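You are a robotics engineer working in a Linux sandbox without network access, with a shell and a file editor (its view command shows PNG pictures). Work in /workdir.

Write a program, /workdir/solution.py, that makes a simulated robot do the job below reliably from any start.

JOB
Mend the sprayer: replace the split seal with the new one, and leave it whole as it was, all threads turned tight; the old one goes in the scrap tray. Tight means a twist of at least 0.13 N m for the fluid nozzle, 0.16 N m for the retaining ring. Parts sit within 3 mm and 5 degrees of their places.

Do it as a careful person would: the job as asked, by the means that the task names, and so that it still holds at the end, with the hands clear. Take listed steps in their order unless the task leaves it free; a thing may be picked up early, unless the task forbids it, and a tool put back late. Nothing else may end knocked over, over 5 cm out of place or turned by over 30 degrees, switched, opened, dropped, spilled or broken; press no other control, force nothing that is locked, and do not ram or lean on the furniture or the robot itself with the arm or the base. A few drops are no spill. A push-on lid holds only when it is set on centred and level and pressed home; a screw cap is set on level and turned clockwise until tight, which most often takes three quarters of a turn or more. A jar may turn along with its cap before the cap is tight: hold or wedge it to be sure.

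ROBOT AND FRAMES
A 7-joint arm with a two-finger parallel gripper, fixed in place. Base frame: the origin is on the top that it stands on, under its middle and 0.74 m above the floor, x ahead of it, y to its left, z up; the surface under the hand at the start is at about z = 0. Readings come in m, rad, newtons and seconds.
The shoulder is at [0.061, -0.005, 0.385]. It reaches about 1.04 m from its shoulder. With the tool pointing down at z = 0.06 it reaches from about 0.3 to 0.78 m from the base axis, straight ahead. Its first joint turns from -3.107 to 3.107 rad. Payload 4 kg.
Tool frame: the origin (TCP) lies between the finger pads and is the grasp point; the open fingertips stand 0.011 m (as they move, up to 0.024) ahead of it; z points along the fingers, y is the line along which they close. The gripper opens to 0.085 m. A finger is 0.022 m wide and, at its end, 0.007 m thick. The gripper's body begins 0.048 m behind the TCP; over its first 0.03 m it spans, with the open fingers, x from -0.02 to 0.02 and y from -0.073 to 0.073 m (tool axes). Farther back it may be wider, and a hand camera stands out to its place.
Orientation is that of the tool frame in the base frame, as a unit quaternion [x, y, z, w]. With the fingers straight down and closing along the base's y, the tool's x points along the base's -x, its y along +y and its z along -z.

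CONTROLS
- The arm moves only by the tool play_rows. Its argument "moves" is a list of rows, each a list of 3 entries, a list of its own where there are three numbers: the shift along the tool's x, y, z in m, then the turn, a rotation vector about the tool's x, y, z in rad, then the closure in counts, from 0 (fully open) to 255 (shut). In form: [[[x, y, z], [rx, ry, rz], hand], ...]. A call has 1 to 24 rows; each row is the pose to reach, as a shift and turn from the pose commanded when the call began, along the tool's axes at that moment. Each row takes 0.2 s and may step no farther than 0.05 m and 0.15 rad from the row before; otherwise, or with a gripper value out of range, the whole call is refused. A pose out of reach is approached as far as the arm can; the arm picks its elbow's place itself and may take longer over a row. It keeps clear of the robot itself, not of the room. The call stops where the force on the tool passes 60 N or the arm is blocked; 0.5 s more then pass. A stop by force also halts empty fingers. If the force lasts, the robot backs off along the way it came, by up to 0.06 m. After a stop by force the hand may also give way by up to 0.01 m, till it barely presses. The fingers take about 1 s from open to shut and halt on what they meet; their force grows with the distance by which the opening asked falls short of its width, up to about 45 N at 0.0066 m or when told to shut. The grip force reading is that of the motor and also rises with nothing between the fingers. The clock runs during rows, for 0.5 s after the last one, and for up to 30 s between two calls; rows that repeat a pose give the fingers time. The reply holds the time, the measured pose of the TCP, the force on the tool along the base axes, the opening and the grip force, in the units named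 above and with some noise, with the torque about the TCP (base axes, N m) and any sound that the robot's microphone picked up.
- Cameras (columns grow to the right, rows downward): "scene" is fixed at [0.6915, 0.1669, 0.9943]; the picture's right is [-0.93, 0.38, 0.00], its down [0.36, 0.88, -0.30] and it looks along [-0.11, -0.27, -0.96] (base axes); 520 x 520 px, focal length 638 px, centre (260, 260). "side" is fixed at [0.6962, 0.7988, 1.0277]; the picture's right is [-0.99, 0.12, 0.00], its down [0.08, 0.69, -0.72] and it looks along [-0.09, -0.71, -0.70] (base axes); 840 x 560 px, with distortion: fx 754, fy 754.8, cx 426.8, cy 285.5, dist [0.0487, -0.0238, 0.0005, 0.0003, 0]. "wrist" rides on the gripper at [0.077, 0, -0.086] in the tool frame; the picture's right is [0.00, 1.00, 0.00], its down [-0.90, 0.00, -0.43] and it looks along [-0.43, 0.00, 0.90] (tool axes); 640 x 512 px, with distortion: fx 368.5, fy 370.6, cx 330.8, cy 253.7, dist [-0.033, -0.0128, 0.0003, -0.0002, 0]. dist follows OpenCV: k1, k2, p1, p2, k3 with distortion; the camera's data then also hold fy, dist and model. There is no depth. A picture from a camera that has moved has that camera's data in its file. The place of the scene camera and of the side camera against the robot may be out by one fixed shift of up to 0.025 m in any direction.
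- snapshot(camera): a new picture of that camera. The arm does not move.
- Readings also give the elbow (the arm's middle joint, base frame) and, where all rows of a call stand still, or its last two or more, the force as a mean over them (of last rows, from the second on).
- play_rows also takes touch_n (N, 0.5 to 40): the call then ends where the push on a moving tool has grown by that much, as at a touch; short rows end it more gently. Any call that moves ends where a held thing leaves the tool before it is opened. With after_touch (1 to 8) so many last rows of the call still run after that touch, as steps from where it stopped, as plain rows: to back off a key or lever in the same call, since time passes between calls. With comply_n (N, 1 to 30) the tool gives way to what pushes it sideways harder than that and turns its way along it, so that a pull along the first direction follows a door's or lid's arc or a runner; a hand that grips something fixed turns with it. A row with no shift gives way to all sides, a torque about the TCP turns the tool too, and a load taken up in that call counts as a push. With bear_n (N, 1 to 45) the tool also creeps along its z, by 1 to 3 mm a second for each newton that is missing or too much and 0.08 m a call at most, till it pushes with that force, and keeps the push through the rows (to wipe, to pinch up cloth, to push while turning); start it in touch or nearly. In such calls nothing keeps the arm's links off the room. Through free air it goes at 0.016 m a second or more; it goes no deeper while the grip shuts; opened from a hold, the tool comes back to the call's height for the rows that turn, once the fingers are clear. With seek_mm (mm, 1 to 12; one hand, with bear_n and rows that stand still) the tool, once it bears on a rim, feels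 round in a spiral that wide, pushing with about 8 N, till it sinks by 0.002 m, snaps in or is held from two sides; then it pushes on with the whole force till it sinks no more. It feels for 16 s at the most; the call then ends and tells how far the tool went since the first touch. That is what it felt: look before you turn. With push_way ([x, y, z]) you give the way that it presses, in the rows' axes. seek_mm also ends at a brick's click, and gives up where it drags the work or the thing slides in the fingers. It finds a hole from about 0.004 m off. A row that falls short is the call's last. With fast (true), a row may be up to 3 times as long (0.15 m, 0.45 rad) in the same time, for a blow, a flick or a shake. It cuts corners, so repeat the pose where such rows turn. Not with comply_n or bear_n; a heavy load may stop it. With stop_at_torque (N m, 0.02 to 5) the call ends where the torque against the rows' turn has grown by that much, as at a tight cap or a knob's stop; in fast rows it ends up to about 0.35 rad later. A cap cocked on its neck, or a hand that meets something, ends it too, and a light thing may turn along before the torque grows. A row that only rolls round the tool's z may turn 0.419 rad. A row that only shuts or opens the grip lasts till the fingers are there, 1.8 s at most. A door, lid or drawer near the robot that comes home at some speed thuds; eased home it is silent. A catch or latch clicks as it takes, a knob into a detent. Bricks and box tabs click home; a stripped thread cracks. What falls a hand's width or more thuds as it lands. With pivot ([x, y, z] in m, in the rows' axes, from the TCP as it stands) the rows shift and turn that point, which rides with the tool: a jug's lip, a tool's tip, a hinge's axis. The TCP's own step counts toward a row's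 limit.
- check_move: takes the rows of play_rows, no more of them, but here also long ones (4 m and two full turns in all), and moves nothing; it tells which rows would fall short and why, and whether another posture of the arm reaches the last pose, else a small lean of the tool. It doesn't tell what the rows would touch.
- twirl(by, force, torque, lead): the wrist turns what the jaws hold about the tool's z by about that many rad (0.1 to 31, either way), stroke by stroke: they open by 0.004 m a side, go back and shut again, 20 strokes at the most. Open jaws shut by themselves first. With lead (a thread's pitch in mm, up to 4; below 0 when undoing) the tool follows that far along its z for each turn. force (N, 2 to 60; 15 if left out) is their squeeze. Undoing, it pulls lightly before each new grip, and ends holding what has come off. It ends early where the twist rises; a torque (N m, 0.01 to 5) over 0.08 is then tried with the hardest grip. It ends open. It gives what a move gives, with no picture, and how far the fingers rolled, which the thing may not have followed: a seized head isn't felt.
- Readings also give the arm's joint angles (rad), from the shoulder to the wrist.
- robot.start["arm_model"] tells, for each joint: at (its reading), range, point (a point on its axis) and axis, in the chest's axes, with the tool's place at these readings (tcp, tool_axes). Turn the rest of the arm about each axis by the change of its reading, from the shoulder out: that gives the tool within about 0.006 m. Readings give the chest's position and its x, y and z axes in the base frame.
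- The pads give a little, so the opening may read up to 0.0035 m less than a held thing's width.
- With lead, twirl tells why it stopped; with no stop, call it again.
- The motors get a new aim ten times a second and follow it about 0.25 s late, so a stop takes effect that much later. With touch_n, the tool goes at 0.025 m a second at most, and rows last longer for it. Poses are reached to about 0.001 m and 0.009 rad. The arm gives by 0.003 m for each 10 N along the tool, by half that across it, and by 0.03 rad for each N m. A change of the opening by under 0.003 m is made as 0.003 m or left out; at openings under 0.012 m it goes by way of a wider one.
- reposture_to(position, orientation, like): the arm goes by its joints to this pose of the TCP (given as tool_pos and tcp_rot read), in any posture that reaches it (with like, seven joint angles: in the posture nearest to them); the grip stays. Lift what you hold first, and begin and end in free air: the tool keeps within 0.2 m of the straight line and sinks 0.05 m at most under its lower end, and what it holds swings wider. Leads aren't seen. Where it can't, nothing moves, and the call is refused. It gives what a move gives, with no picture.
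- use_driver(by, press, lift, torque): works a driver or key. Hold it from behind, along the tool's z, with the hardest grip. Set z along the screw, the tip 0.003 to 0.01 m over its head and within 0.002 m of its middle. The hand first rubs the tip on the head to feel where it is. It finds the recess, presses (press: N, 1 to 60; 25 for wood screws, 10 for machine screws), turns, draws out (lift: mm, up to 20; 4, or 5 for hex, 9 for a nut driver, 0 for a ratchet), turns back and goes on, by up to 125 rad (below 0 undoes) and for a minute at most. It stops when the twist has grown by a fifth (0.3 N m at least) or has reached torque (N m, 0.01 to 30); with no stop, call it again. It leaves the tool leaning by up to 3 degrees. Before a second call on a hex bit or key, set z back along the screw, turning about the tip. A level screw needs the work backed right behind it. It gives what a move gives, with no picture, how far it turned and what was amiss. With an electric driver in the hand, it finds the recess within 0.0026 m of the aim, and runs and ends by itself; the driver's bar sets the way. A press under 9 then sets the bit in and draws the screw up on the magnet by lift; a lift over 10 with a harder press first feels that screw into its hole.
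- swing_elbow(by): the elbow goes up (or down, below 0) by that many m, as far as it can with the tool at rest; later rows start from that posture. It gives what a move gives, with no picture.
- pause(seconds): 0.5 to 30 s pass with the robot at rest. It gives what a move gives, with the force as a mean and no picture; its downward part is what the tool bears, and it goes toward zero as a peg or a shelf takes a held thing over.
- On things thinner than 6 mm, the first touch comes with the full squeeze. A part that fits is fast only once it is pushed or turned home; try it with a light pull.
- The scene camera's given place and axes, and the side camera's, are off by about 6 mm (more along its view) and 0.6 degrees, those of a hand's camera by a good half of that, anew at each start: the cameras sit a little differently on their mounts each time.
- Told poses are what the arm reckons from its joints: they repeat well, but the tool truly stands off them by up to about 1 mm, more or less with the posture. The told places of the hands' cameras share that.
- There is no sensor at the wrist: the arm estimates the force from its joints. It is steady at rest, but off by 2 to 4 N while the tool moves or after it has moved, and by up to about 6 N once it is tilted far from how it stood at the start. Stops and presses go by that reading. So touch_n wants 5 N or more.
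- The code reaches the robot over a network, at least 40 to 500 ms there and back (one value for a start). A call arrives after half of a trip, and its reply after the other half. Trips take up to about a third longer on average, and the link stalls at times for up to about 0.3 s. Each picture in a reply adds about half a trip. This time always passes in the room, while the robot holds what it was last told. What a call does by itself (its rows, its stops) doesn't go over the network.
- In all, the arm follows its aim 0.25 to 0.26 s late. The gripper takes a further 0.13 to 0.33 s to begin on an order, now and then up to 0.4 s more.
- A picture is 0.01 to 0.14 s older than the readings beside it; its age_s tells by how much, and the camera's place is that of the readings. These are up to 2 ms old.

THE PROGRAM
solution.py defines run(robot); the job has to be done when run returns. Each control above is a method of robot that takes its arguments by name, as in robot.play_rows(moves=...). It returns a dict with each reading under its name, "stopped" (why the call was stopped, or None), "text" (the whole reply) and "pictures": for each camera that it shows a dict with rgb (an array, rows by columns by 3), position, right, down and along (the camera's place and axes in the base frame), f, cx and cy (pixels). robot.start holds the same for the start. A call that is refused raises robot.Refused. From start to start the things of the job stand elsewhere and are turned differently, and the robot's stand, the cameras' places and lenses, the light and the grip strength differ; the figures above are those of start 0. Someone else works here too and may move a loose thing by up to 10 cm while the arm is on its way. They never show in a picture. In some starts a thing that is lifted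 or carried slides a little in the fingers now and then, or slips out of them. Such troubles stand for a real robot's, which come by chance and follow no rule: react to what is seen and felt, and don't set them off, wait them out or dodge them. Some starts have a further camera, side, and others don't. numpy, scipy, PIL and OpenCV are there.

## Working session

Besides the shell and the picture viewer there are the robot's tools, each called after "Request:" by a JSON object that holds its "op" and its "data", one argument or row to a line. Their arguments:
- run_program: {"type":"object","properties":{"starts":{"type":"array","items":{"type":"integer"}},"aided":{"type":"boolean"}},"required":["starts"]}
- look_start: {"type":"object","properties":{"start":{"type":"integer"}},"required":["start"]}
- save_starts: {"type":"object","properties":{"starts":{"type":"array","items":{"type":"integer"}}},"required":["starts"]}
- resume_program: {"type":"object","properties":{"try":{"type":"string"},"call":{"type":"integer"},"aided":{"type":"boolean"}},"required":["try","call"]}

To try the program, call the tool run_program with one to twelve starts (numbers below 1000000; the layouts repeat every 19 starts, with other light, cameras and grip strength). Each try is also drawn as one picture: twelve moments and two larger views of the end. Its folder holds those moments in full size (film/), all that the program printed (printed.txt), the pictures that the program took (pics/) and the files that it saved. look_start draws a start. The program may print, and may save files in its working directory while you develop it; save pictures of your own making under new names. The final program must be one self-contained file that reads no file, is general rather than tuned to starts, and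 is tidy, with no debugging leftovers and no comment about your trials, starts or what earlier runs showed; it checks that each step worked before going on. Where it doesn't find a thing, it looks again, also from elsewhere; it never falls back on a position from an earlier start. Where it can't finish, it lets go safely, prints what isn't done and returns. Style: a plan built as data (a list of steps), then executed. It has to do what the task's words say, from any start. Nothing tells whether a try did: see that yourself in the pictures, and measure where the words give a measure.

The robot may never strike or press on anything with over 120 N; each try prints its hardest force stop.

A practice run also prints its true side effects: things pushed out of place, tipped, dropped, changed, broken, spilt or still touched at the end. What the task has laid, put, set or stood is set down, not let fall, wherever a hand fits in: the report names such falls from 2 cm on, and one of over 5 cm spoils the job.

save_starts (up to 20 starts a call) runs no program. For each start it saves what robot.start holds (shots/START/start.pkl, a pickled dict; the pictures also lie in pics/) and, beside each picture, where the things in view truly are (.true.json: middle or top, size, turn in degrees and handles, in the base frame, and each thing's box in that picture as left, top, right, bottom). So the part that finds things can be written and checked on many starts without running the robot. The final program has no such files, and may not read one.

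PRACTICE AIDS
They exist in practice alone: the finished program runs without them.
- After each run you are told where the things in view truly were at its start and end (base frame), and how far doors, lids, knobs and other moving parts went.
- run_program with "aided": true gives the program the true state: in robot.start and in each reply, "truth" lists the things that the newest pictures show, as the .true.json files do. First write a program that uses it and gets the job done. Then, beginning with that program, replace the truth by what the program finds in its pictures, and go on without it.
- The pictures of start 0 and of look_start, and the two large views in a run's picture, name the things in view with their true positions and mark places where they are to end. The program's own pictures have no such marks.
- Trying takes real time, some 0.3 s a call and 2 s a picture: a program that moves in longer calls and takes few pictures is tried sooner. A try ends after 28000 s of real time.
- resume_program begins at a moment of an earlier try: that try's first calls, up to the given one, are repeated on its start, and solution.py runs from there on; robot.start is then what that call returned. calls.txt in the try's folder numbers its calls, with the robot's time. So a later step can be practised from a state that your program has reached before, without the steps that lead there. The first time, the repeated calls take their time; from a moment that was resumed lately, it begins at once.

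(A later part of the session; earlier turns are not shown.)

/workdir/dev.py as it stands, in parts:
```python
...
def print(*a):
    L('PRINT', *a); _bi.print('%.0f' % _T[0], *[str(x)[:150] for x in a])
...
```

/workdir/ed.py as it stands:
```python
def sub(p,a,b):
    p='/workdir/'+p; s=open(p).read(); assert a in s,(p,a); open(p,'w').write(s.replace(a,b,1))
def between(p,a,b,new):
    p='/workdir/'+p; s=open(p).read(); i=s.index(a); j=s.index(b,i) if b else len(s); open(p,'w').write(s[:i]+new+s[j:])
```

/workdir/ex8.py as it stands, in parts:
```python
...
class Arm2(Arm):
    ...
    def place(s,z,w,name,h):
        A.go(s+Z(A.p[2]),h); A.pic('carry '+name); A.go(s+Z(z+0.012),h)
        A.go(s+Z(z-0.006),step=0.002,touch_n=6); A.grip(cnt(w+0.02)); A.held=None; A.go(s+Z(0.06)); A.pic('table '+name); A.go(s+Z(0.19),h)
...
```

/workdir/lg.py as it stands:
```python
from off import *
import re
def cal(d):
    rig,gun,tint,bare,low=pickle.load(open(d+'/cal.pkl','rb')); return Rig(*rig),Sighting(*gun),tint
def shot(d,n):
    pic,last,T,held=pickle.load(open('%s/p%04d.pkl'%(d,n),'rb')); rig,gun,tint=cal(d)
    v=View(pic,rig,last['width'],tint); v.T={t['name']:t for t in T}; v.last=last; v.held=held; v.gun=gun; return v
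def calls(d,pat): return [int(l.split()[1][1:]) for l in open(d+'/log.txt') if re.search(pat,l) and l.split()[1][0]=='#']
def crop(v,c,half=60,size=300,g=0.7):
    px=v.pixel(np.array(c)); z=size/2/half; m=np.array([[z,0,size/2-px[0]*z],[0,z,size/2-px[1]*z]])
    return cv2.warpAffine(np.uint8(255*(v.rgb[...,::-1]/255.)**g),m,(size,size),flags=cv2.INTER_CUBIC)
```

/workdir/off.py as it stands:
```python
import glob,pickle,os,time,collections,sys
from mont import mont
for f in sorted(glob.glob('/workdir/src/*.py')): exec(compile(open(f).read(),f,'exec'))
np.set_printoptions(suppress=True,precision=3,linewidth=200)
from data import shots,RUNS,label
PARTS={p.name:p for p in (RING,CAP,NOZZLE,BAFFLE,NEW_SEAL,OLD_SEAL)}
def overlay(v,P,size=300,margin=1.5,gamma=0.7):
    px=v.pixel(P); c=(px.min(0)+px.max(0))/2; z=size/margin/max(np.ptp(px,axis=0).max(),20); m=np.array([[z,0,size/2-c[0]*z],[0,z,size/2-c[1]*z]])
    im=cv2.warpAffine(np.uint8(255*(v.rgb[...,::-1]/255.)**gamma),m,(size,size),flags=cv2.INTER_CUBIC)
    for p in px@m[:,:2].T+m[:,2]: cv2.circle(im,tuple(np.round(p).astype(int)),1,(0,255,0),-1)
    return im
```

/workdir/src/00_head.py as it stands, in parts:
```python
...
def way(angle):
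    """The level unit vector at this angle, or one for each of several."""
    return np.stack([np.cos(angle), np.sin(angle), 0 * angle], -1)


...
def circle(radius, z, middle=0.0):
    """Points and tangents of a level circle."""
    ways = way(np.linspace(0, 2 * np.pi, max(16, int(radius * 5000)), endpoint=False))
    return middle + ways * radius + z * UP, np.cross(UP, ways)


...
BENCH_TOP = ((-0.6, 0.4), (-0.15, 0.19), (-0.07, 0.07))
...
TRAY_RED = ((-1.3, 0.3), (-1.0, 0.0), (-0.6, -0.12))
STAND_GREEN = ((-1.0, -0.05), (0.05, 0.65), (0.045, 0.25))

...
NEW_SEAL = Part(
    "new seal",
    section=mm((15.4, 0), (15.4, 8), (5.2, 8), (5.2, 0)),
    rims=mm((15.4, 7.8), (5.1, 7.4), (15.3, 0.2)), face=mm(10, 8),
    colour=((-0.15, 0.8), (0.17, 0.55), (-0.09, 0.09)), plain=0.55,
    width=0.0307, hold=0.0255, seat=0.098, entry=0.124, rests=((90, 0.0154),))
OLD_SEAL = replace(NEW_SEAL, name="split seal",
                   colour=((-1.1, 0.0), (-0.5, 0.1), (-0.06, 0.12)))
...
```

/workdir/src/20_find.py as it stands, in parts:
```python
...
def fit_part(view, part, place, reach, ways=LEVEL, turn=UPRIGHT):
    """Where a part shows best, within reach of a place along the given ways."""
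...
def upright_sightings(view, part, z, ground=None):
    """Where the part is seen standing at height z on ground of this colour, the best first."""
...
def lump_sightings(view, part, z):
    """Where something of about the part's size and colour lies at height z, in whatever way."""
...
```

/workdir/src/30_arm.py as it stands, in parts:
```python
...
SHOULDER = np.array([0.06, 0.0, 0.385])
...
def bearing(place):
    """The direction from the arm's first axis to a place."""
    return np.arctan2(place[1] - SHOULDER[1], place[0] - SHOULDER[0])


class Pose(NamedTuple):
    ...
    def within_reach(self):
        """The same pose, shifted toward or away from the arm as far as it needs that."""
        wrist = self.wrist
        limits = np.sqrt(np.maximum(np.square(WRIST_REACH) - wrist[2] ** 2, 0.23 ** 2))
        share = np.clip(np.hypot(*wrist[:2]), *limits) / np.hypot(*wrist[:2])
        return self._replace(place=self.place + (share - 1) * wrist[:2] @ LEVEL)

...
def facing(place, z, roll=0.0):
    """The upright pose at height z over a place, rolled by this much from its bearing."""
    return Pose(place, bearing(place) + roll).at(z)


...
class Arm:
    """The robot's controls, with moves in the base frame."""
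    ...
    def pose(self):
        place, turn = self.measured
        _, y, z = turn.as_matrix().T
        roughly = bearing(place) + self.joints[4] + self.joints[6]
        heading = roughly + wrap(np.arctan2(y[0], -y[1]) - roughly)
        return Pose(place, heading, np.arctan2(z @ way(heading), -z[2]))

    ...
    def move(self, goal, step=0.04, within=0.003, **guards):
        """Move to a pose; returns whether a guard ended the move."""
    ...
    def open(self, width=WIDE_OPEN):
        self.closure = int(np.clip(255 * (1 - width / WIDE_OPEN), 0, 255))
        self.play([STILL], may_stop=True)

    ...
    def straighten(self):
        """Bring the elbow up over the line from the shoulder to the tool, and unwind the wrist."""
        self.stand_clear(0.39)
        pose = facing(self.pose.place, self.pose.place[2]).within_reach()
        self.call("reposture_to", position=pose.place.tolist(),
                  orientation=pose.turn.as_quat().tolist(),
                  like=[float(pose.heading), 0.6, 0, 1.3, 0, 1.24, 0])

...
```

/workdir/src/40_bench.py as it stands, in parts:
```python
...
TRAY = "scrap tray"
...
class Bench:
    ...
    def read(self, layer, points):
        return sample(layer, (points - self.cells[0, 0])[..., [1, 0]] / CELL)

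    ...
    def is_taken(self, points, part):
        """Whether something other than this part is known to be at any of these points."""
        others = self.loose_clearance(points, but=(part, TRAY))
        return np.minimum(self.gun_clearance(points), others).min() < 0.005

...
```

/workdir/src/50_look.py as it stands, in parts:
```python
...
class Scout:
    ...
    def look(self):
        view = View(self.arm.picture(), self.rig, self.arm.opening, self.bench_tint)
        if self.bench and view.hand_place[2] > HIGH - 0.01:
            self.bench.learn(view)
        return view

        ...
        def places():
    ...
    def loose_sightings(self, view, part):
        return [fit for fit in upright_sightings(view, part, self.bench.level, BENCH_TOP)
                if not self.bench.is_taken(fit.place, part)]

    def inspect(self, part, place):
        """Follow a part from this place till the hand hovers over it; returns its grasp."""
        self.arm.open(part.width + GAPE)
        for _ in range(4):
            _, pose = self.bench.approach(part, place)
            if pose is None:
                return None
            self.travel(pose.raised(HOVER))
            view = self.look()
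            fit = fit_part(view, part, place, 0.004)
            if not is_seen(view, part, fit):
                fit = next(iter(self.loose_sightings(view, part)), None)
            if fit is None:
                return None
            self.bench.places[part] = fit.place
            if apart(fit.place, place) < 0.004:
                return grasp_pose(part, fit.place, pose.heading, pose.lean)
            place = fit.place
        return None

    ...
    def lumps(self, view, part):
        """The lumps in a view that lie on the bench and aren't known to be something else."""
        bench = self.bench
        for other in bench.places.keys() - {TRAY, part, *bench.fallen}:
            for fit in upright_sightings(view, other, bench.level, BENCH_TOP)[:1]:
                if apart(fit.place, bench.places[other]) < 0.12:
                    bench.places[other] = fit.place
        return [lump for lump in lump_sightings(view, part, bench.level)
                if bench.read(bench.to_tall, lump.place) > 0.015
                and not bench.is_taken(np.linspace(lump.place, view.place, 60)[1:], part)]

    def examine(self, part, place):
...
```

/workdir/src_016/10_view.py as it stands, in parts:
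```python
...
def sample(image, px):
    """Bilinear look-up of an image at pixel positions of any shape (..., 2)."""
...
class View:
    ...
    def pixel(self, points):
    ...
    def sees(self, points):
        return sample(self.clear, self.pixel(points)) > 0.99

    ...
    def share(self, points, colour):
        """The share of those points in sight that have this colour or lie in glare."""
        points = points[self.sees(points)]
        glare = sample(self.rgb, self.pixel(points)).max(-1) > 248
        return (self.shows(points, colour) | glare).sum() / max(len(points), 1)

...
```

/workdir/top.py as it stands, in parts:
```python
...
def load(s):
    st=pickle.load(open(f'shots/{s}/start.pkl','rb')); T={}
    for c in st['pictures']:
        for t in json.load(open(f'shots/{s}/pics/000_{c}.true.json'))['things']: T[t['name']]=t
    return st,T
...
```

```bash
cd /workdir && grep -v '   \. ' runs/018_start53/log.txt | awk '$2 ~ /^#/' | sed -n '/STEP put on the new seal/,$p' | cut -c1-230 | grep -v 'is_seen' | head -120; echo; grep -v '   \. ' runs/018_start43/log.txt | grep -A12 'STEP put the split' | cut -c1-220
```

```text
 924.2 #488 STEP put on the new seal
 936.4 #494 inspect  new seal [ 0.7795 -0.4064 -0.0002] -> P([ 0.7783 -0.4047  0.0275] h-0.514 l0.56) ([0.782, -0.408, 0.004], -110.0, 0)
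 942.2 #497 grip  new seal P([ 0.7783 -0.4047  0.0275] h-0.514 l0.56) -> True ([0.782, -0.408, 0.004], -109.0, 0)
 942.2 #498 fit_in_hand   0.0030 -> [[-0.011   0.      0.0259], 0.8006] ([0.782, -0.408, 0.004], -109.0, 0)
 944.5 #499 free_spot  new seal 0.5613 -> [[ 0.58    0.2    -0.0002], P([0.5756 0.1983 0.0275] h0.367 l0.56)] ([0.782, -0.408, 0.172], -109.0, 0)
 949.9 #501    | heard: thud | stopped in row 8: the held thing left the tool; the commanded pose is now the measured one
 949.9 #501 SLID new seal [-18.   32.2 168.6] 0 [ 0.651 -0.091  0.004]
 949.9 #501 PRINT Setback (put on the new seal): stopped in row 8: the held thing left the tool; the commanded pose is now the measured one
 949.9 #501 STEP clear the hand
 951.1 #502 STEP put on the new seal
 955.8 #506 lumps   new seal -> [] ([0.651, -0.091, 0.004], -81.0, 0)
 962.1 #509 lumps   new seal -> [] ([0.651, -0.091, 0.004], -81.0, 0)
 972.3 #513 lumps   new seal -> [S([ 0.8182  0.3687 -0.0002] 22.70)] ([0.651, -0.091, 0.004], -81.0, 0)
 998.4 #527 lumps   new seal -> [] ([0.651, -0.091, 0.004], -81.0, 0)
 998.4 #527 lumps   new seal -> [] ([0.651, -0.091, 0.004], -81.0, 0)
 998.4 #527 lumps   new seal -> [] ([0.651, -0.091, 0.004], -81.0, 0)
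 998.4 #527 examine  new seal [ 0.8182  0.3687 -0.0002] -> None ([0.651, -0.091, 0.004], -81.0, 0)
 998.4 #528 lumps   new seal -> [S([ 0.4744 -0.1032 -0.0002] 32.38), S([ 0.555  -0.1857 -0.0002] 24.95), S([ 0.6413 -0.1013 -0.0002] 24.19)] ([0.651, -0.091, 0.004], -81.0, 0)
1012.8 #534 lumps   new seal -> [] ([0.651, -0.091, 0.004], -81.0, 0)
1018.9 #537 lumps   new seal -> [S([ 0.6448 -0.0863 -0.0002] 20.72)] ([0.651, -0.091, 0.004], -81.0, 0)
1038.0 #549 lumps   new seal -> [] ([0.651, -0.091, 0.004], -81.0, 0)
1038.0 #549 lumps   new seal -> [] ([0.651, -0.091, 0.004], -81.0, 0)
1038.0 #549 lumps   new seal -> [] ([0.651, -0.091, 0.004], -81.0, 0)
1038.0 #549 examine  new seal [ 0.6448 -0.0863 -0.0002] -> None ([0.651, -0.091, 0.004], -81.0, 0)
1047.2 #554 lumps   new seal -> [S([ 0.6767  0.3466 -0.0002] 21.46)] ([0.651, -0.091, 0.004], -81.0, 0)
1085.2 #573 lumps   new seal -> [] ([0.651, -0.091, 0.004], -81.0, 0)
1085.2 #573 lumps   new seal -> [] ([0.651, -0.091, 0.004], -81.0, 0)
1085.2 #573 lumps   new seal -> [] ([0.651, -0.091, 0.004], -81.0, 0)
1085.2 #573 examine  new seal [ 0.6767  0.3466 -0.0002] -> None ([0.651, -0.091, 0.004], -81.0, 0)
1097.3 #579 lumps   new seal -> [] ([0.651, -0.091, 0.004], -81.0, 0)
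1103.4 #582 lumps   new seal -> [] ([0.651, -0.091, 0.004], -81.0, 0)
1115.4 #587 lumps   new seal -> [S([ 0.4969  0.1267 -0.0002] 45.91)] ([0.651, -0.091, 0.004], -81.0, 0)
1145.4 #601 lumps   new seal -> [] ([0.651, -0.091, 0.004], -81.0, 0)
1145.4 #601 lumps   new seal -> [] ([0.651, -0.091, 0.004], -81.0, 0)
1145.4 #601 lumps   new seal -> [] ([0.651, -0.091, 0.004], -81.0, 0)
1145.4 #601 examine  new seal [ 0.4969  0.1267 -0.0002] -> None ([0.651, -0.091, 0.004], -81.0, 0)
1145.4 #602 lumps   new seal -> [] ([0.651, -0.091, 0.004], -81.0, 0)
1158.5 #608 lumps   new seal -> [S([ 0.6575 -0.0899 -0.0002] 20.26)] ([0.651, -0.091, 0.004], -81.0, 0)
1178.0 #620 lumps   new seal -> [] ([0.651, -0.091, 0.004], -81.0, 0)
1178.0 #620 lumps   new seal -> [] ([0.651, -0.091, 0.004], -81.0, 0)
1178.0 #620 lumps   new seal -> [] ([0.651, -0.091, 0.004], -81.0, 0)
1178.0 #620 examine  new seal [ 0.6575 -0.0899 -0.0002] -> None ([0.651, -0.091, 0.004], -81.0, 0)
1193.5 #626 lumps   new seal -> [] ([0.651, -0.091, 0.004], -81.0, 0)
1203.5 #630 lumps   new seal -> [S([ 0.8255  0.3339 -0.0002] 22.52)] ([0.651, -0.091, 0.004], -81.0, 0)
1235.7 #647 lumps   new seal -> [] ([0.651, -0.091, 0.004], -81.0, 0)
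1235.7 #647 lumps   new seal -> [] ([0.651, -0.091, 0.004], -81.0, 0)
1235.7 #647 lumps   new seal -> [] ([0.651, -0.091, 0.004], -81.0, 0)
1235.7 #647 examine  new seal [ 0.8255  0.3339 -0.0002] -> None ([0.651, -0.091, 0.004], -81.0, 0)
1247.0 #653 lumps   new seal -> [] ([0.651, -0.091, 0.004], -81.0, 0)
1253.1 #656 lumps   new seal -> [S([ 0.6537 -0.0812 -0.0002] 20.16)] ([0.651, -0.091, 0.004], -81.0, 0)
1263.2 #660 lumps   new seal -> [S([ 0.8399  0.4845 -0.0002] 24.01)] ([0.651, -0.091, 0.004], -81.0, 0)
1276.2 #668 lumps   new seal -> [] ([0.651, -0.091, 0.004], -81.0, 0)
1276.2 #668 lumps   new seal -> [] ([0.651, -0.091, 0.004], -81.0, 0)
1276.2 #668 lumps   new seal -> [] ([0.651, -0.091, 0.004], -81.0, 0)
1276.2 #668 examine  new seal [ 0.8399  0.4845 -0.0002] -> None ([0.651, -0.091, 0.004], -81.0, 0)
1290.2 #674 lumps   new seal -> [] ([0.651, -0.091, 0.004], -81.0, 0)
1296.2 #677 lumps   new seal -> [S([ 0.5431 -0.0154 -0.0002] 23.49)] ([0.651, -0.091, 0.004], -81.0, 0)
1316.1 #689 lumps   new seal -> [] ([0.651, -0.091, 0.004], -81.0, 0)
1316.1 #689 lumps   new seal -> [S([ 0.507   0.1258 -0.0002] 37.03)] ([0.651, -0.091, 0.004], -81.0, 0)
1316.1 #689 lumps   new seal -> [] ([0.651, -0.091, 0.004], -81.0, 0)
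1316.1 #689 examine  new seal [ 0.5431 -0.0154 -0.0002] -> None ([0.651, -0.091, 0.004], -81.0, 0)
1326.6 #695 lumps   new seal -> [S([ 0.6154  0.4062 -0.0002] 23.99)] ([0.651, -0.091, 0.004], -81.0, 0)
1357.2 #709 lumps   new seal -> [] ([0.651, -0.091, 0.004], -81.0, 0)
1357.2 #709 lumps   new seal -> [] ([0.651, -0.091, 0.004], -81.0, 0)
1357.2 #709 lumps   new seal -> [] ([0.651, -0.091, 0.004], -81.0, 0)
1357.2 #709 examine  new seal [ 0.6154  0.4062 -0.0002] -> None ([0.651, -0.091, 0.004], -81.0, 0)
1368.6 #714 lumps   new seal -> [S([ 0.4986  0.1259 -0.0002] 44.51)] ([0.651, -0.091, 0.004], -81.0, 0)
1393.0 #726 lumps   new seal -> [] ([0.651, -0.091, 0.004], -81.0, 0)
1393.0 #726 lumps   new seal -> [] ([0.651, -0.091, 0.004], -81.0, 0)
1393.0 #726 lumps   new seal -> [] ([0.651, -0.091, 0.004], -81.0, 0)
1393.0 #726 examine  new seal [ 0.4986  0.1259 -0.0002] -> None ([0.651, -0.091, 0.004], -81.0, 0)
1409.6 #733 lumps   new seal -> [] ([0.651, -0.091, 0.004], -81.0, 0)
1421.5 #738 lumps   new seal -> [S([ 0.4944  0.127  -0.0002] 44.73)] ([0.651, -0.091, 0.004], -81.0, 0)
1429.0 #742 lumps   new seal -> [S([ 0.5412 -0.3543 -0.0002] 21.93)] ([0.651, -0.091, 0.004], -81.0, 0)
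1447.8 #754 lumps   new seal -> [] ([0.651, -0.091, 0.004], -81.0, 0)
1447.8 #754 lumps   new seal -> [S([ 0.5323 -0.3661 -0.0002] 27.39)] ([0.651, -0.091, 0.004], -81.0, 0)
1447.8 #754 lumps   new seal -> [S([ 0.5314 -0.3678 -0.0002] 26.36)] ([0.651, -0.091, 0.004], -81.0, 0)
1447.8 #754 examine  new seal [ 0.5412 -0.3543 -0.0002] -> None ([0.651, -0.091, 0.004], -81.0, 0)
1459.6 #759 lumps   new seal -> [] ([0.651, -0.091, 0.004], -81.0, 0)
1469.7 #763 lumps   new seal -> [] ([0.651, -0.091, 0.004], -81.0, 0)
1469.7 #763 PRINT Setback (put on the new seal): the new seal is nowhere to be seen
1469.7 #763 STEP clear the hand
1471.4 #764 STEP put on the new seal
1478.0 #768 lumps   new seal -> [] ([0.651, -0.091, 0.004], -81.0, 0)
1484.0 #771 lumps   new seal -> [] ([0.651, -0.091, 0.004], -81.0, 0)
1494.1 #775 lumps   new seal -> [S([ 0.8189  0.3686 -0.0002] 22.69)] ([0.651, -0.091, 0.004], -81.0, 0)
1526.4 #792 lumps   new seal -> [] ([0.651, -0.091, 0.004], -81.0, 0)
1526.4 #792 lumps   new seal -> [] ([0.651, -0.091, 0.004], -81.0, 0)
1526.4 #792 lumps   new seal -> [] ([0.651, -0.091, 0.004], -81.0, 0)
1526.4 #792 examine  new seal [ 0.8189  0.3686 -0.0002] -> None ([0.651, -0.091, 0.004], -81.0, 0)
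1526.4 #793 lumps   new seal -> [S([ 0.4744 -0.1032 -0.0002] 32.23), S([ 0.555  -0.1857 -0.0002] 24.82), S([ 0.6413 -0.1013 -0.0002] 24.36)] ([0.651, -0.091, 0.004], -81.0, 0)
1540.3 #799 lumps   new seal -> [] ([0.651, -0.091, 0.004], -81.0, 0)
1546.3 #802 lumps   new seal -> [] ([0.651, -0.091, 0.004], -81.0, 0)
1556.4 #806 lumps   new seal -> [S([ 0.6767  0.3463 -0.0002] 22.99)] ([0.651, -0.091, 0.004], -81.0, 0)
1590.9 #824 lumps   new seal -> [] ([0.651, -0.091, 0.004], -81.0, 0)
1590.9 #824 lumps   new seal -> [] ([0.651, -0.091, 0.004], -81.0, 0)
1590.9 #824 lumps   new seal -> [] ([0.651, -0.091, 0.004], -81.0, 0)
1590.9 #824 examine  new seal [ 0.6767  0.3463 -0.0002] -> None ([0.651, -0.091, 0.004], -81.0, 0)
1603.0 #830 lumps   new seal -> [] ([0.651, -0.091, 0.004], -81.0, 0)
1609.1 #833 lumps   new seal -> [] ([0.651, -0.091, 0.004], -81.0, 0)
1619.1 #837 lumps   new seal -> [S([ 0.497   0.1265 -0.0002] 45.25)] ([0.651, -0.091, 0.004], -81.0, 0)
1648.6 #851 lumps   new seal -> [] ([0.651, -0.091, 0.004], -81.0, 0)
1648.6 #851 lumps   new seal -> [] ([0.651, -0.091, 0.004], -81.0, 0)
1648.6 #851 lumps   new seal -> [] ([0.651, -0.091, 0.004], -81.0, 0)
1648.6 #851 examine  new seal [ 0.497   0.1265 -0.0002] -> None ([0.651, -0.091, 0.004], -81.0, 0)
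1648.6 #852 lumps   new seal -> [] ([0.651, -0.091, 0.004], -81.0, 0)
1661.9 #858 lumps   new seal -> [S([ 0.6569 -0.0894 -0.0002] 20.56)] ([0.651, -0.091, 0.004], -81.0, 0)
1681.3 #870 lumps   new seal -> [] ([0.651, -0.091, 0.004], -81.0, 0)
1681.3 #870 lumps   new seal -> [] ([0.651, -0.091, 0.004], -81.0, 0)
1681.3 #870 lumps   new seal -> [] ([0.651, -0.091, 0.004], -81.0, 0)
1681.3 #870 examine  new seal [ 0.6569 -0.0894 -0.0002] -> None ([0.651, -0.091, 0.004], -81.0, 0)
1696.3 #876 lumps   new seal -> [] ([0.651, -0.091, 0.004], -81.0, 0)
1706.4 #880 lumps   new seal -> [S([ 0.8261  0.334  -0.0002] 22.14)] ([0.651, -0.091, 0.004], -81.0, 0)
1738.5 #897 lumps   new seal -> [] ([0.651, -0.091, 0.004], -81.0, 0)
1738.5 #897 lumps   new seal -> [] ([0.651, -0.091, 0.004], -81.0, 0)
1738.5 #897 lumps   new seal -> [] ([0.651, -0.091, 0.004], -81.0, 0)
1738.5 #897 examine  new seal [ 0.8261  0.334  -0.0002] -> None ([0.651, -0.091, 0.004], -81.0, 0)
1750.5 #903 lumps   new seal -> [S([ 0.6588 -0.0821 -0.0002] 20.43)] ([0.651, -0.091, 0.004], -81.0, 0)
1770.3 #915 lumps   new seal -> [S([ 0.6659 -0.08   -0.0002] 21.27)] ([0.651, -0.091, 0.004], -81.0, 0)
1770.3 #915 lumps   new seal -> [S([ 0.6672 -0.0928 -0.0002] 20.90)] ([0.651, -0.091, 0.004], -81.0, 0)

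 810.4 #373 STEP put the split seal in the scrap tray
 828.7 #380 grip  split seal P([ 0.4998 -0.2251  0.1241] h-0.473 l0.00) -> True ([0.5, -0.224, 0.102], 180.0, 0)
 847.5 #389 set_down  P([ 0.1557 -0.4227  0.0301] h-2.133 l0.00) -> None 
 847.5 #390 is_seen  split seal S([ 0.1556 -0.4231  0.0046] 0.76) -> False ([0.156, -0.423, 0.008], 84.0, 0)
 847.5 #390 is_seen  split seal S([ 0.1641 -0.4047  0.0046] 0.19) -> False ([0.156, -0.423, 0.008], 84.0, 0)
 847.5 #390 is_seen  split seal S([ 0.152  -0.3959  0.0046] 0.15) -> False ([0.156, -0.423, 0.008], 84.0, 0)
 847.5 #390 is_seen  split seal S([ 0.1697 -0.3689  0.0046] 0.25) -> False ([0.156, -0.423, 0.008], 84.0, 0)
 847.5 #390 PRINT Setback (put the split seal in the scrap tray): the split seal doesn't show in the tray
 847.5 #390 STEP clear the hand
 852.0 #392 STEP put the split seal in the scrap tray
 859.9 #397 tray_sightings  0.0006 -> [S([ 0.1569 -0.4222  0.0046] 0.93)] 
 862.7 #399 is_seen  split seal S([ 0.1552 -0.4225  0.0046] 0.76) -> True ([0.156, -0.423, 0.008], 84.0, 0)
 862.7 #399 is_seen  split seal S([ 0.1452 -0.3931  0.0046] 0.19) -> False ([0.156, -0.423, 0.008], 84.0, 0)
 862.7 #399 is_seen  split seal S([ 0.163  -0.3936  0.0046] 0.19) -> False ([0.156, -0.423, 0.008], 84.0, 0)
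 862.7 #399 STEP put on the new seal
 876.7 #405 is_seen  new seal S([ 0.7558 -0.2021  0.0006] 0.70) -> True ([0.756, -0.201, 0.004], -62.0, 0)
 876.7 #405 inspect  new seal [ 0.7563 -0.2007  0.0006] -> P([ 0.7562 -0.2023  0.0274] h-0.542 l0.14) ([0.756, -0.201, 0.004], -62.0, 0)
 883.6 #408 grip  new seal P([ 0.7562 -0.2023  0.0274] h-0.542 l0.14) -> True ([0.756, -0.201, 0.004], -62.0, 0)
 883.6 #409 fit_in_hand   0.0030 -> [[-0.0039  0.      0.027 ], 0.6923] ([0.756, -0.201, 0.004], -62.0, 0)
 886.6 #410 free_spot  new seal 0.1388 -> [[ 0.48   -0.08    0.0006], P([ 0.4804 -0.0801  0.0274] h-0.188 l0.14)] ([0.756, -0.201, 0.171], -62.0, 0)
 902.4 #417 set_down  P([ 0.4804 -0.0801  0.0274] h-0.188 l0.14) -> None 
 902.4 #418 is_seen  new seal S([ 0.4805 -0.0803  0.0006] 0.77) -> True ([0.48, -0.08, 0.004], -42.0, 0)
```

```bash
cd /workdir && cat > g1.py <<'E'
from lg import *
d='runs/018_start53'
ns=sorted(int(os.path.basename(p)[1:5]) for p in glob.glob(d+'/p0*.pkl'))
c=np.array([0.651,-0.091,0.0])
ims=[]
for n in [n for n in ns if 503<n<625]:
    pic=pickle.load(open('%s/p%04d.pkl'%(d,n),'rb'))[0]
    if pic['rgb'].shape[:2]!=(512,640): continue
    v=shot(d,n)
    if not v.sees(c[None])[0]: continue
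    fit=fit_part(v,NEW_SEAL,c-[0,0,0.0002],0.004)
    face=circle(*NEW_SEAL.face,fit.place)[0]
    up=upright_sightings(v,NEW_SEAL,-0.0002,BENCH_TOP)
    print(n,v.hand_place,'%.2f'%fit.score,'%.2f'%v.share(face,NEW_SEAL.colour),np.median(sample(v.tint,v.pixel(face)),0),'ground %.2f'%v.share(circle(0.0234,0.008,c)[0],BENCH_TOP),[(u.place,round(u.score,2)) for u in up])
    im=crop(v,c,half=70,size=280,g=1.0); cv2.putText(im,str(n),(5,20),0,0.6,(0,0,255),2); ims.append(im)
while len(ims)%5: ims.append(ims[0]*0)
cv2.imwrite('v/g1.png',np.vstack([np.hstack(ims[i:i+5]) for i in range(0,len(ims),5)]))
v=shot('runs/018_start43',390); c=np.array([0.1556,-0.4231,0.0046]); face=circle(*NEW_SEAL.face,c)[0]
print(np.percentile(sample(v.tint,v.pixel(face)),[10,50,90],axis=0)); cv2.imwrite('v/g2.png',v.rgb[...,::-1])
E
python g1.py
```

```text
506 [ 0.68 -0.06  0.34] 0.84 1.00 [0.359 0.308 0.006] ground 0.83 [(array([ 0.65 , -0.091, -0.   ]), np.float64(0.84))]
509 [ 0.68 -0.06  0.34] 0.84 1.00 [0.329 0.311 0.006] ground 0.84 [(array([ 0.65, -0.09, -0.  ]), np.float64(0.84)), (array([ 0.666, -0.009, -0.   ]), np.float64(0.68))]
513 [ 0.68 -0.06  0.34] 0.85 1.00 [0.299 0.313 0.006] ground 0.85 [(array([ 0.65, -0.09, -0.  ]), np.float64(0.85))]
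537 [ 0.47  -0.1    0.339] 0.78 1.00 [0.41  0.326 0.008] ground 0.86 [(array([ 0.649, -0.09 , -0.   ]), np.float64(0.78))]
540 [ 0.644 -0.086  0.1  ] 0.82 1.00 [0.268 0.302 0.008] ground 0.75 [(array([ 0.65 , -0.091, -0.   ]), np.float64(0.82))]
544 [ 0.645 -0.086  0.1  ] 0.81 1.00 [0.292 0.303 0.008] ground 0.75 [(array([ 0.65, -0.09, -0.  ]), np.float64(0.81))]
549 [ 0.645 -0.086  0.1  ] 0.79 1.00 [0.241 0.306 0.007] ground 0.79 [(array([ 0.65, -0.09, -0.  ]), np.float64(0.79))]
554 [ 0.47  -0.1    0.339] 0.75 1.00 [0.436 0.323 0.008] ground 0.86 [(array([ 0.649, -0.09 , -0.   ]), np.float64(0.75))]
579 [ 0.56  -0.19   0.341] 0.80 1.00 [0.397 0.326 0.007] ground 0.85 [(array([ 0.65, -0.09, -0.  ]), np.float64(0.8))]
582 [ 0.56 -0.19  0.34] 0.82 1.00 [0.414 0.329 0.007] ground 0.85 [(array([ 0.65, -0.09, -0.  ]), np.float64(0.82))]
587 [ 0.56 -0.19  0.34] 0.75 1.00 [0.436 0.322 0.008] ground 0.85 [(array([ 0.65, -0.09, -0.  ]), np.float64(0.75))]
608 [ 0.697 -0.119  0.339] 0.83 1.00 [0.376 0.312 0.005] ground 0.83 [(array([ 0.65, -0.09, -0.  ]), np.float64(0.83))]
611 [ 0.658 -0.089  0.099] 0.81 1.00 [0.183 0.288 0.008] ground 0.74 [(array([ 0.65, -0.09, -0.  ]), np.float64(0.81))]
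615 [ 0.658 -0.09   0.099] 0.80 1.00 [0.186 0.279 0.009] ground 0.73 [(array([ 0.65, -0.09, -0.  ]), np.float64(0.8))]
620 [ 0.658 -0.09   0.1  ] 0.81 1.00 [0.253 0.284 0.007] ground 0.79 [(array([ 0.65, -0.09, -0.  ]), np.float64(0.81))]
[[-0.133  0.1   -0.012]
 [-0.041  0.124 -0.009]
 [ 0.003  0.156 -0.005]]
```

View /workdir/v/g1.png

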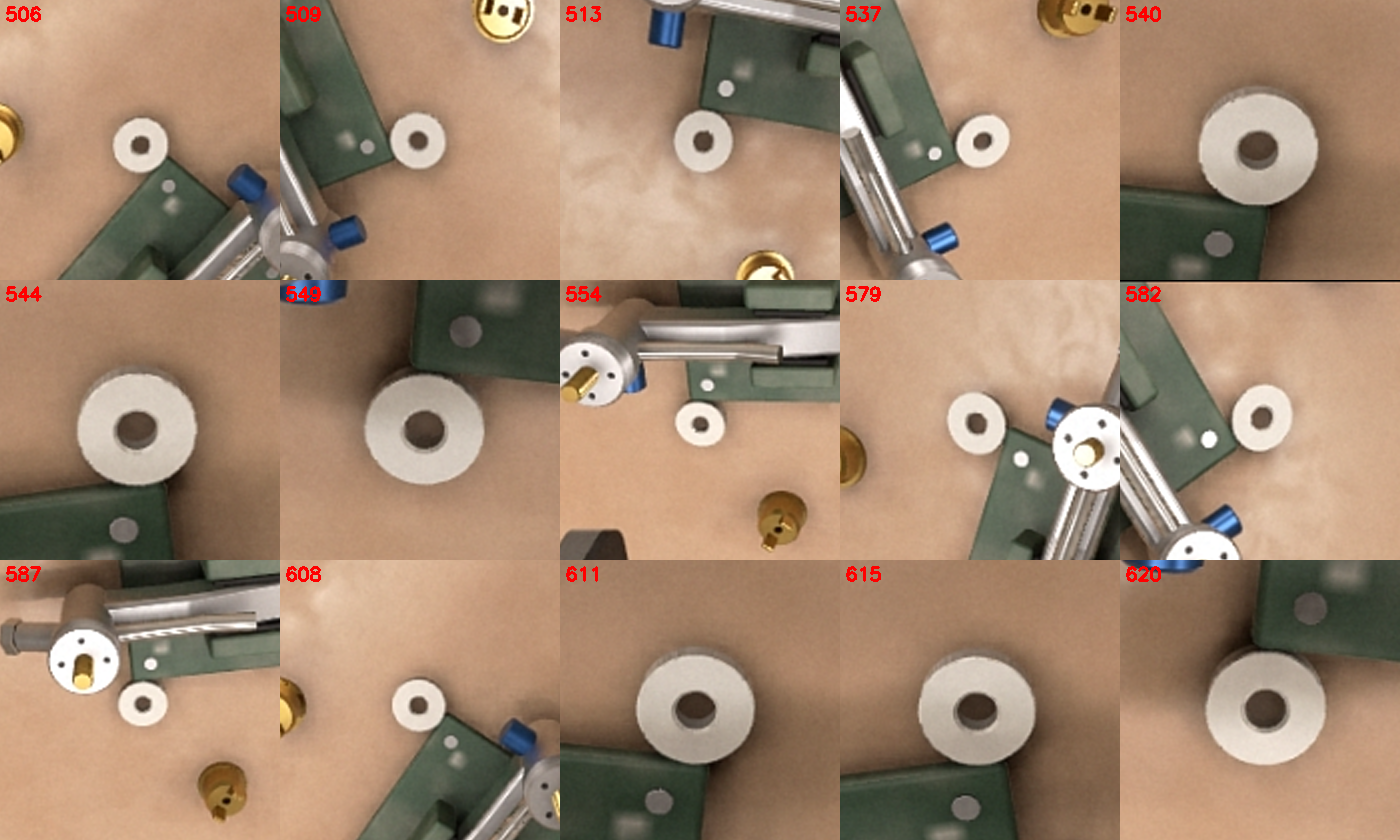

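View /workdir/v/g2.png

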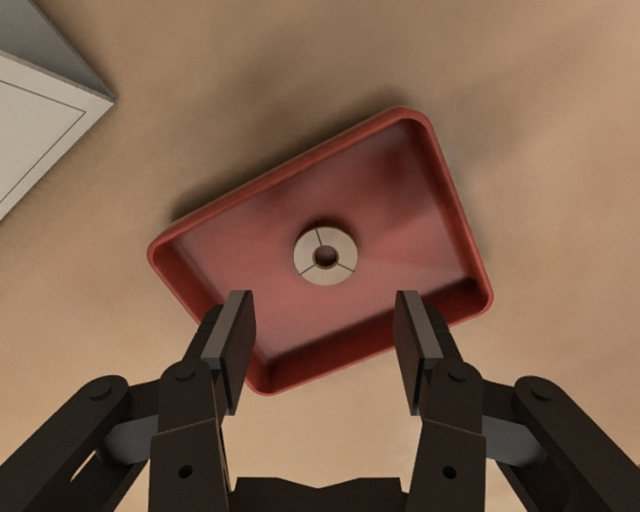

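```bash
cd /workdir && cat > g2.py <<'E'
from lg import *
rows=[]
for d in sorted(glob.glob('runs/01[5-8]_start*')):
    if not os.path.exists(d+'/cal.pkl'): continue
    out=[]
    for n in sorted(set(calls(d,'is_seen  split seal S'))):
        try: v=shot(d,n)
        except Exception as e: continue
        t=v.T.get('split seal')
        if not t: continue
        c=np.array(t.get('centre',t.get('top')))-[0,0,0.004]
        fit=fit_part(v,OLD_SEAL,c,0.003)
        if fit.score<0.5: continue
        face=circle(*OLD_SEAL.face,fit.place)[0]
        out.append('%.2f %s z%.2f'%(fit.score,np.median(sample(v.tint,v.pixel(face)),0).round(2),v.hand_place[2]))
    for n in sorted(set(calls(d,'is_seen  new seal S')))[:2]:
        try: v=shot(d,n)
        except Exception as e: continue
        t=v.T.get('new seal')
        if not t: continue
        c=np.array(t.get('centre',t.get('top')))-[0,0,0.004]
        fit=fit_part(v,NEW_SEAL,c,0.003)
        if fit.score<0.5: continue
        face=circle(*OLD_SEAL.face,fit.place)[0]
        out.append('NEW %s'%(np.median(sample(v.tint,v.pixel(face)),0).round(2)))
    print(d[5:],out[:4])
E
python g2.py
```

```text
015_start0 ['0.80 [-0.48 -0.21  0.06] z0.08', 'NEW [0.37 0.3  0.01]']
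015_start13 ['0.76 [-0.54 -0.24  0.06] z0.08', 'NEW [0.36 0.22 0.  ]', 'NEW [0.34 0.3  0.01]']
015_start14 ['0.60 [-0.45 -0.    0.01] z0.07', '0.61 [-0.38  0.01  0.01] z0.07']
015_start16 ['0.66 [-0.45 -0.19  0.05] z0.07', 'NEW [0.39 0.3  0.01]']
015_start7 ['0.68 [-0.38 -0.11  0.03] z0.08']
015_start8 ['0.78 [-0.52 -0.2   0.05] z0.07', 'NEW [ 0.33  0.32 -0.  ]']
016_start1 ['NEW [0.32 0.29 0.01]']
016_start10 ['NEW [ 0.29  0.3  -0.  ]']
016_start11 ['NEW [0.38 0.31 0.  ]', 'NEW [0.31 0.3  0.01]']
016_start12 ['0.73 [-0.34 -0.09  0.03] z0.08', 'NEW [0.23 0.3  0.01]']
016_start15 ['0.79 [-0.5  -0.22  0.05] z0.07', 'NEW [0.36 0.3  0.  ]']
016_start17 ['0.68 [-0.37 -0.08  0.03] z0.07', 'NEW [0.26 0.31 0.01]']
016_start18 ['NEW [0.42 0.32 0.01]']
016_start2 ['0.72 [-0.54 -0.15  0.04] z0.07', 'NEW [0.41 0.29 0.01]']
016_start3 ['0.79 [-0.5  -0.2   0.05] z0.07']
016_start4 ['NEW [ 0.14  0.28 -0.04]']
016_start5 ['NEW [0.4  0.31 0.01]']
016_start6 ['NEW [0.29 0.3  0.01]']
017_start39 ['0.76 [-0.27  0.01  0.01] z0.08']
017_start40 ['NEW [0.39 0.34 0.01]', 'NEW [0.35 0.3  0.  ]']
017_start41 ['0.78 [-0.53 -0.2   0.05] z0.07', 'NEW [0.29 0.3  0.  ]']
017_start42 ['0.80 [-0.53 -0.2   0.05] z0.07', 'NEW [0.41 0.3  0.01]']
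017_start43 []
017_start44 ['0.71 [-0.31 -0.17  0.05] z0.08', 'NEW [0.38 0.39 0.02]']
017_start45 []
017_start46 ['0.78 [-0.43 -0.2   0.06] z0.07', 'NEW [0.4  0.3  0.01]']
017_start47 ['0.71 [-0.3  -0.09  0.02] z0.07', 'NEW [0.44 0.3  0.  ]']
017_start48 ['0.76 [-0.33 -0.09  0.02] z0.08', 'NEW [ 0.08  0.14 -0.01]', 'NEW [0.33 0.3  0.01]']
017_start49 ['0.70 [-0.42 -0.19  0.05] z0.07', 'NEW [0.35 0.29 0.01]', 'NEW [0.3  0.3  0.01]']
017_start50 ['NEW [0.4  0.22 0.01]', 'NEW [0.25 0.29 0.01]']
018_start40 ['0.70 [-0.52 -0.15  0.04] z0.07', 'NEW [0.39 0.34 0.01]', 'NEW [0.35 0.3  0.  ]']
018_start43 ['0.77 [-0.04  0.12 -0.01] z0.08', '0.76 [-0.1   0.08 -0.  ] z0.20']
018_start45 ['0.66 [-0.52 -0.12  0.02] z0.07']
018_start50 ['NEW [0.4  0.22 0.01]', 'NEW [0.26 0.29 0.01]']
018_start51 ['0.79 [-0.66 -0.23  0.06] z0.08', 'NEW [0.29 0.3  0.01]']
018_start52 ['0.81 [-0.49 -0.23  0.05] z0.08', 'NEW [0.45 0.3  0.01]']
018_start53 ['0.80 [-0.33 -0.22  0.05] z0.08', '0.76 [-0.28 -0.19  0.05] z0.34', '0.76 [-0.37 -0.18  0.05] z0.34', '0.66 [-0.5  -0.11 -0.01] z0.92']
018_start54 ['0.64 [-0.52 -0.19  0.04] z0.07', 'NEW [0.33 0.31 0.01]']
018_start55 ['0.70 [-0.27 -0.06  0.02] z0.07', 'NEW [0.31 0.3  0.  ]']
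018_start56 ['0.79 [-0.53 -0.19  0.05] z0.07', 'NEW [0.26 0.3  0.  ]']
```

```bash
cd /workdir && cp -r src src_018 && cat > e1.py <<'E'
from ed import *
sub('src/00_head.py','''STAND_GREEN = (''','''NOT_RED = ((-2.0, 2.0), (-2.0, 2.0), (-0.08, 2.0))
STAND_GREEN = (''')
sub('src/60_work.py','''        view = self.look()
        return bool(upright_sightings(view, part, self.bench.places[TRAY][2], TRAY_RED))
''','''        faint = replace(part, colour=NOT_RED, plain=0.8 * part.plain)
        return bool(upright_sightings(self.look(), faint, self.bench.places[TRAY][2], TRAY_RED))
''')
sub('src/30_arm.py','''        pose = facing(self.pose.place, self.pose.place[2]).within_reach()
''','''        pose = facing(SHOULDER + 0.48 * way(bearing(self.pose.place)), 0.39)
        self.move(pose._replace(heading=self.pose.heading))
''')
sub('src/50_look.py','''        """The lumps in a view that lie on the bench and aren't known to be something else."""''','''        """What in a view might be this part, standing or lying on the bench."""''')
sub('src/50_look.py','''        return [lump for lump in lump_sightings(view, part, bench.level)
                if bench.read(bench.to_tall, lump.place) > 0.015
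                and not bench.is_taken(np.linspace(lump.place, view.place, 60)[1:], part)]
''','''        found = self.loose_sightings(view, part) + lump_sightings(view, part, bench.level)
        return [lump for lump in found if bench.read(bench.to_tall, lump.place) > 0.015
                and not bench.is_taken(np.linspace(lump.place, view.place, 60)[1:], part)]
''')
E
python e1.py && cat > exc.py <<'E'

def run(robot):
    a = Arm(robot)
    for k in range(2):
        try:
            a.straighten(); _bi.print('ok', a.pose, a.joints)
        except Setback as e: _bi.print('refused', e, a.pose, a.joints)
E
./build.sh dev.py exc.py; sed -n '120,126p' runs/018_start50/calls.txt | cut -c1-200; sed -n '243,247p' runs/018_start52/calls.txt | cut -c1-200
```

```text
1524 solution.py
120 223.7 s play_rows
121 225.1 s play_rows
122 227.3 s play_rows
123 229.8 s play_rows
124 233.3 s play_rows
125 237.3 s play_rows
126 238.8 s play_rows
243 522.1 s play_rows
244 524.5 s play_rows
245 527.1 s play_rows
246 531.2 s play_rows
247 535.4 s play_rows
```

Request:
{"op": "resume_program", "data": {
  "try": "018_start50",
  "call": 123,
  "aided": true
}}

```text
start 50: the program ran to its end; ended at 246 s after 4 calls; force stops 0; side effects: none; picture: runs/019_start50/film.png
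truly, at the start (base frame, m): new seal middle [0.406, 0.038, 0.004], turned -101.0 degrees; air cap middle [0.275, 0.4, 0.13], turned 90.0 degrees; fluid nozzle middle [0.275, 0.4, 0.126], turned 90.0 degrees; retaining ring middle [0.275, 0.4, 0.107], turned 90.0 degrees; gun scrap top [0.301, 0.738, 0.004], turned 95.0 degrees
truly, at the end (base frame, m): new seal middle [0.406, 0.038, 0.004], turned -101.0 degrees; air baffle middle [0.275, 0.4, 0.11], turned 90.0 degrees; air cap middle [0.366, 0.293, 0.014], turned 42.0 degrees; fluid nozzle middle [0.275, 0.4, 0.126], turned 90.0 degrees; retaining ring middle [0.418, 0.359, 0.017], turned -6.0 degrees; split seal middle [0.275, 0.4, 0.102], turned 90.0 degrees; gun scrap top [0.301, 0.738, 0.004], turned 95.0 degrees
ok Pose(place=array([0.3684, 0.3675, 0.3906]), heading=np.float64(0.8709592147426364), lean=np.float64(0.00012590959523347257)) [0.805, 0.428, -0.106, 1.363, 0.049, 1.353, -0.04]
ok Pose(place=array([0.3685, 0.3676, 0.3899]), heading=np.float64(0.8709592147426362), lean=np.float64(0.00012590959523347333)) [0.803, 0.429, -0.106, 1.365, 0.049, 1.349, -0.04]
```

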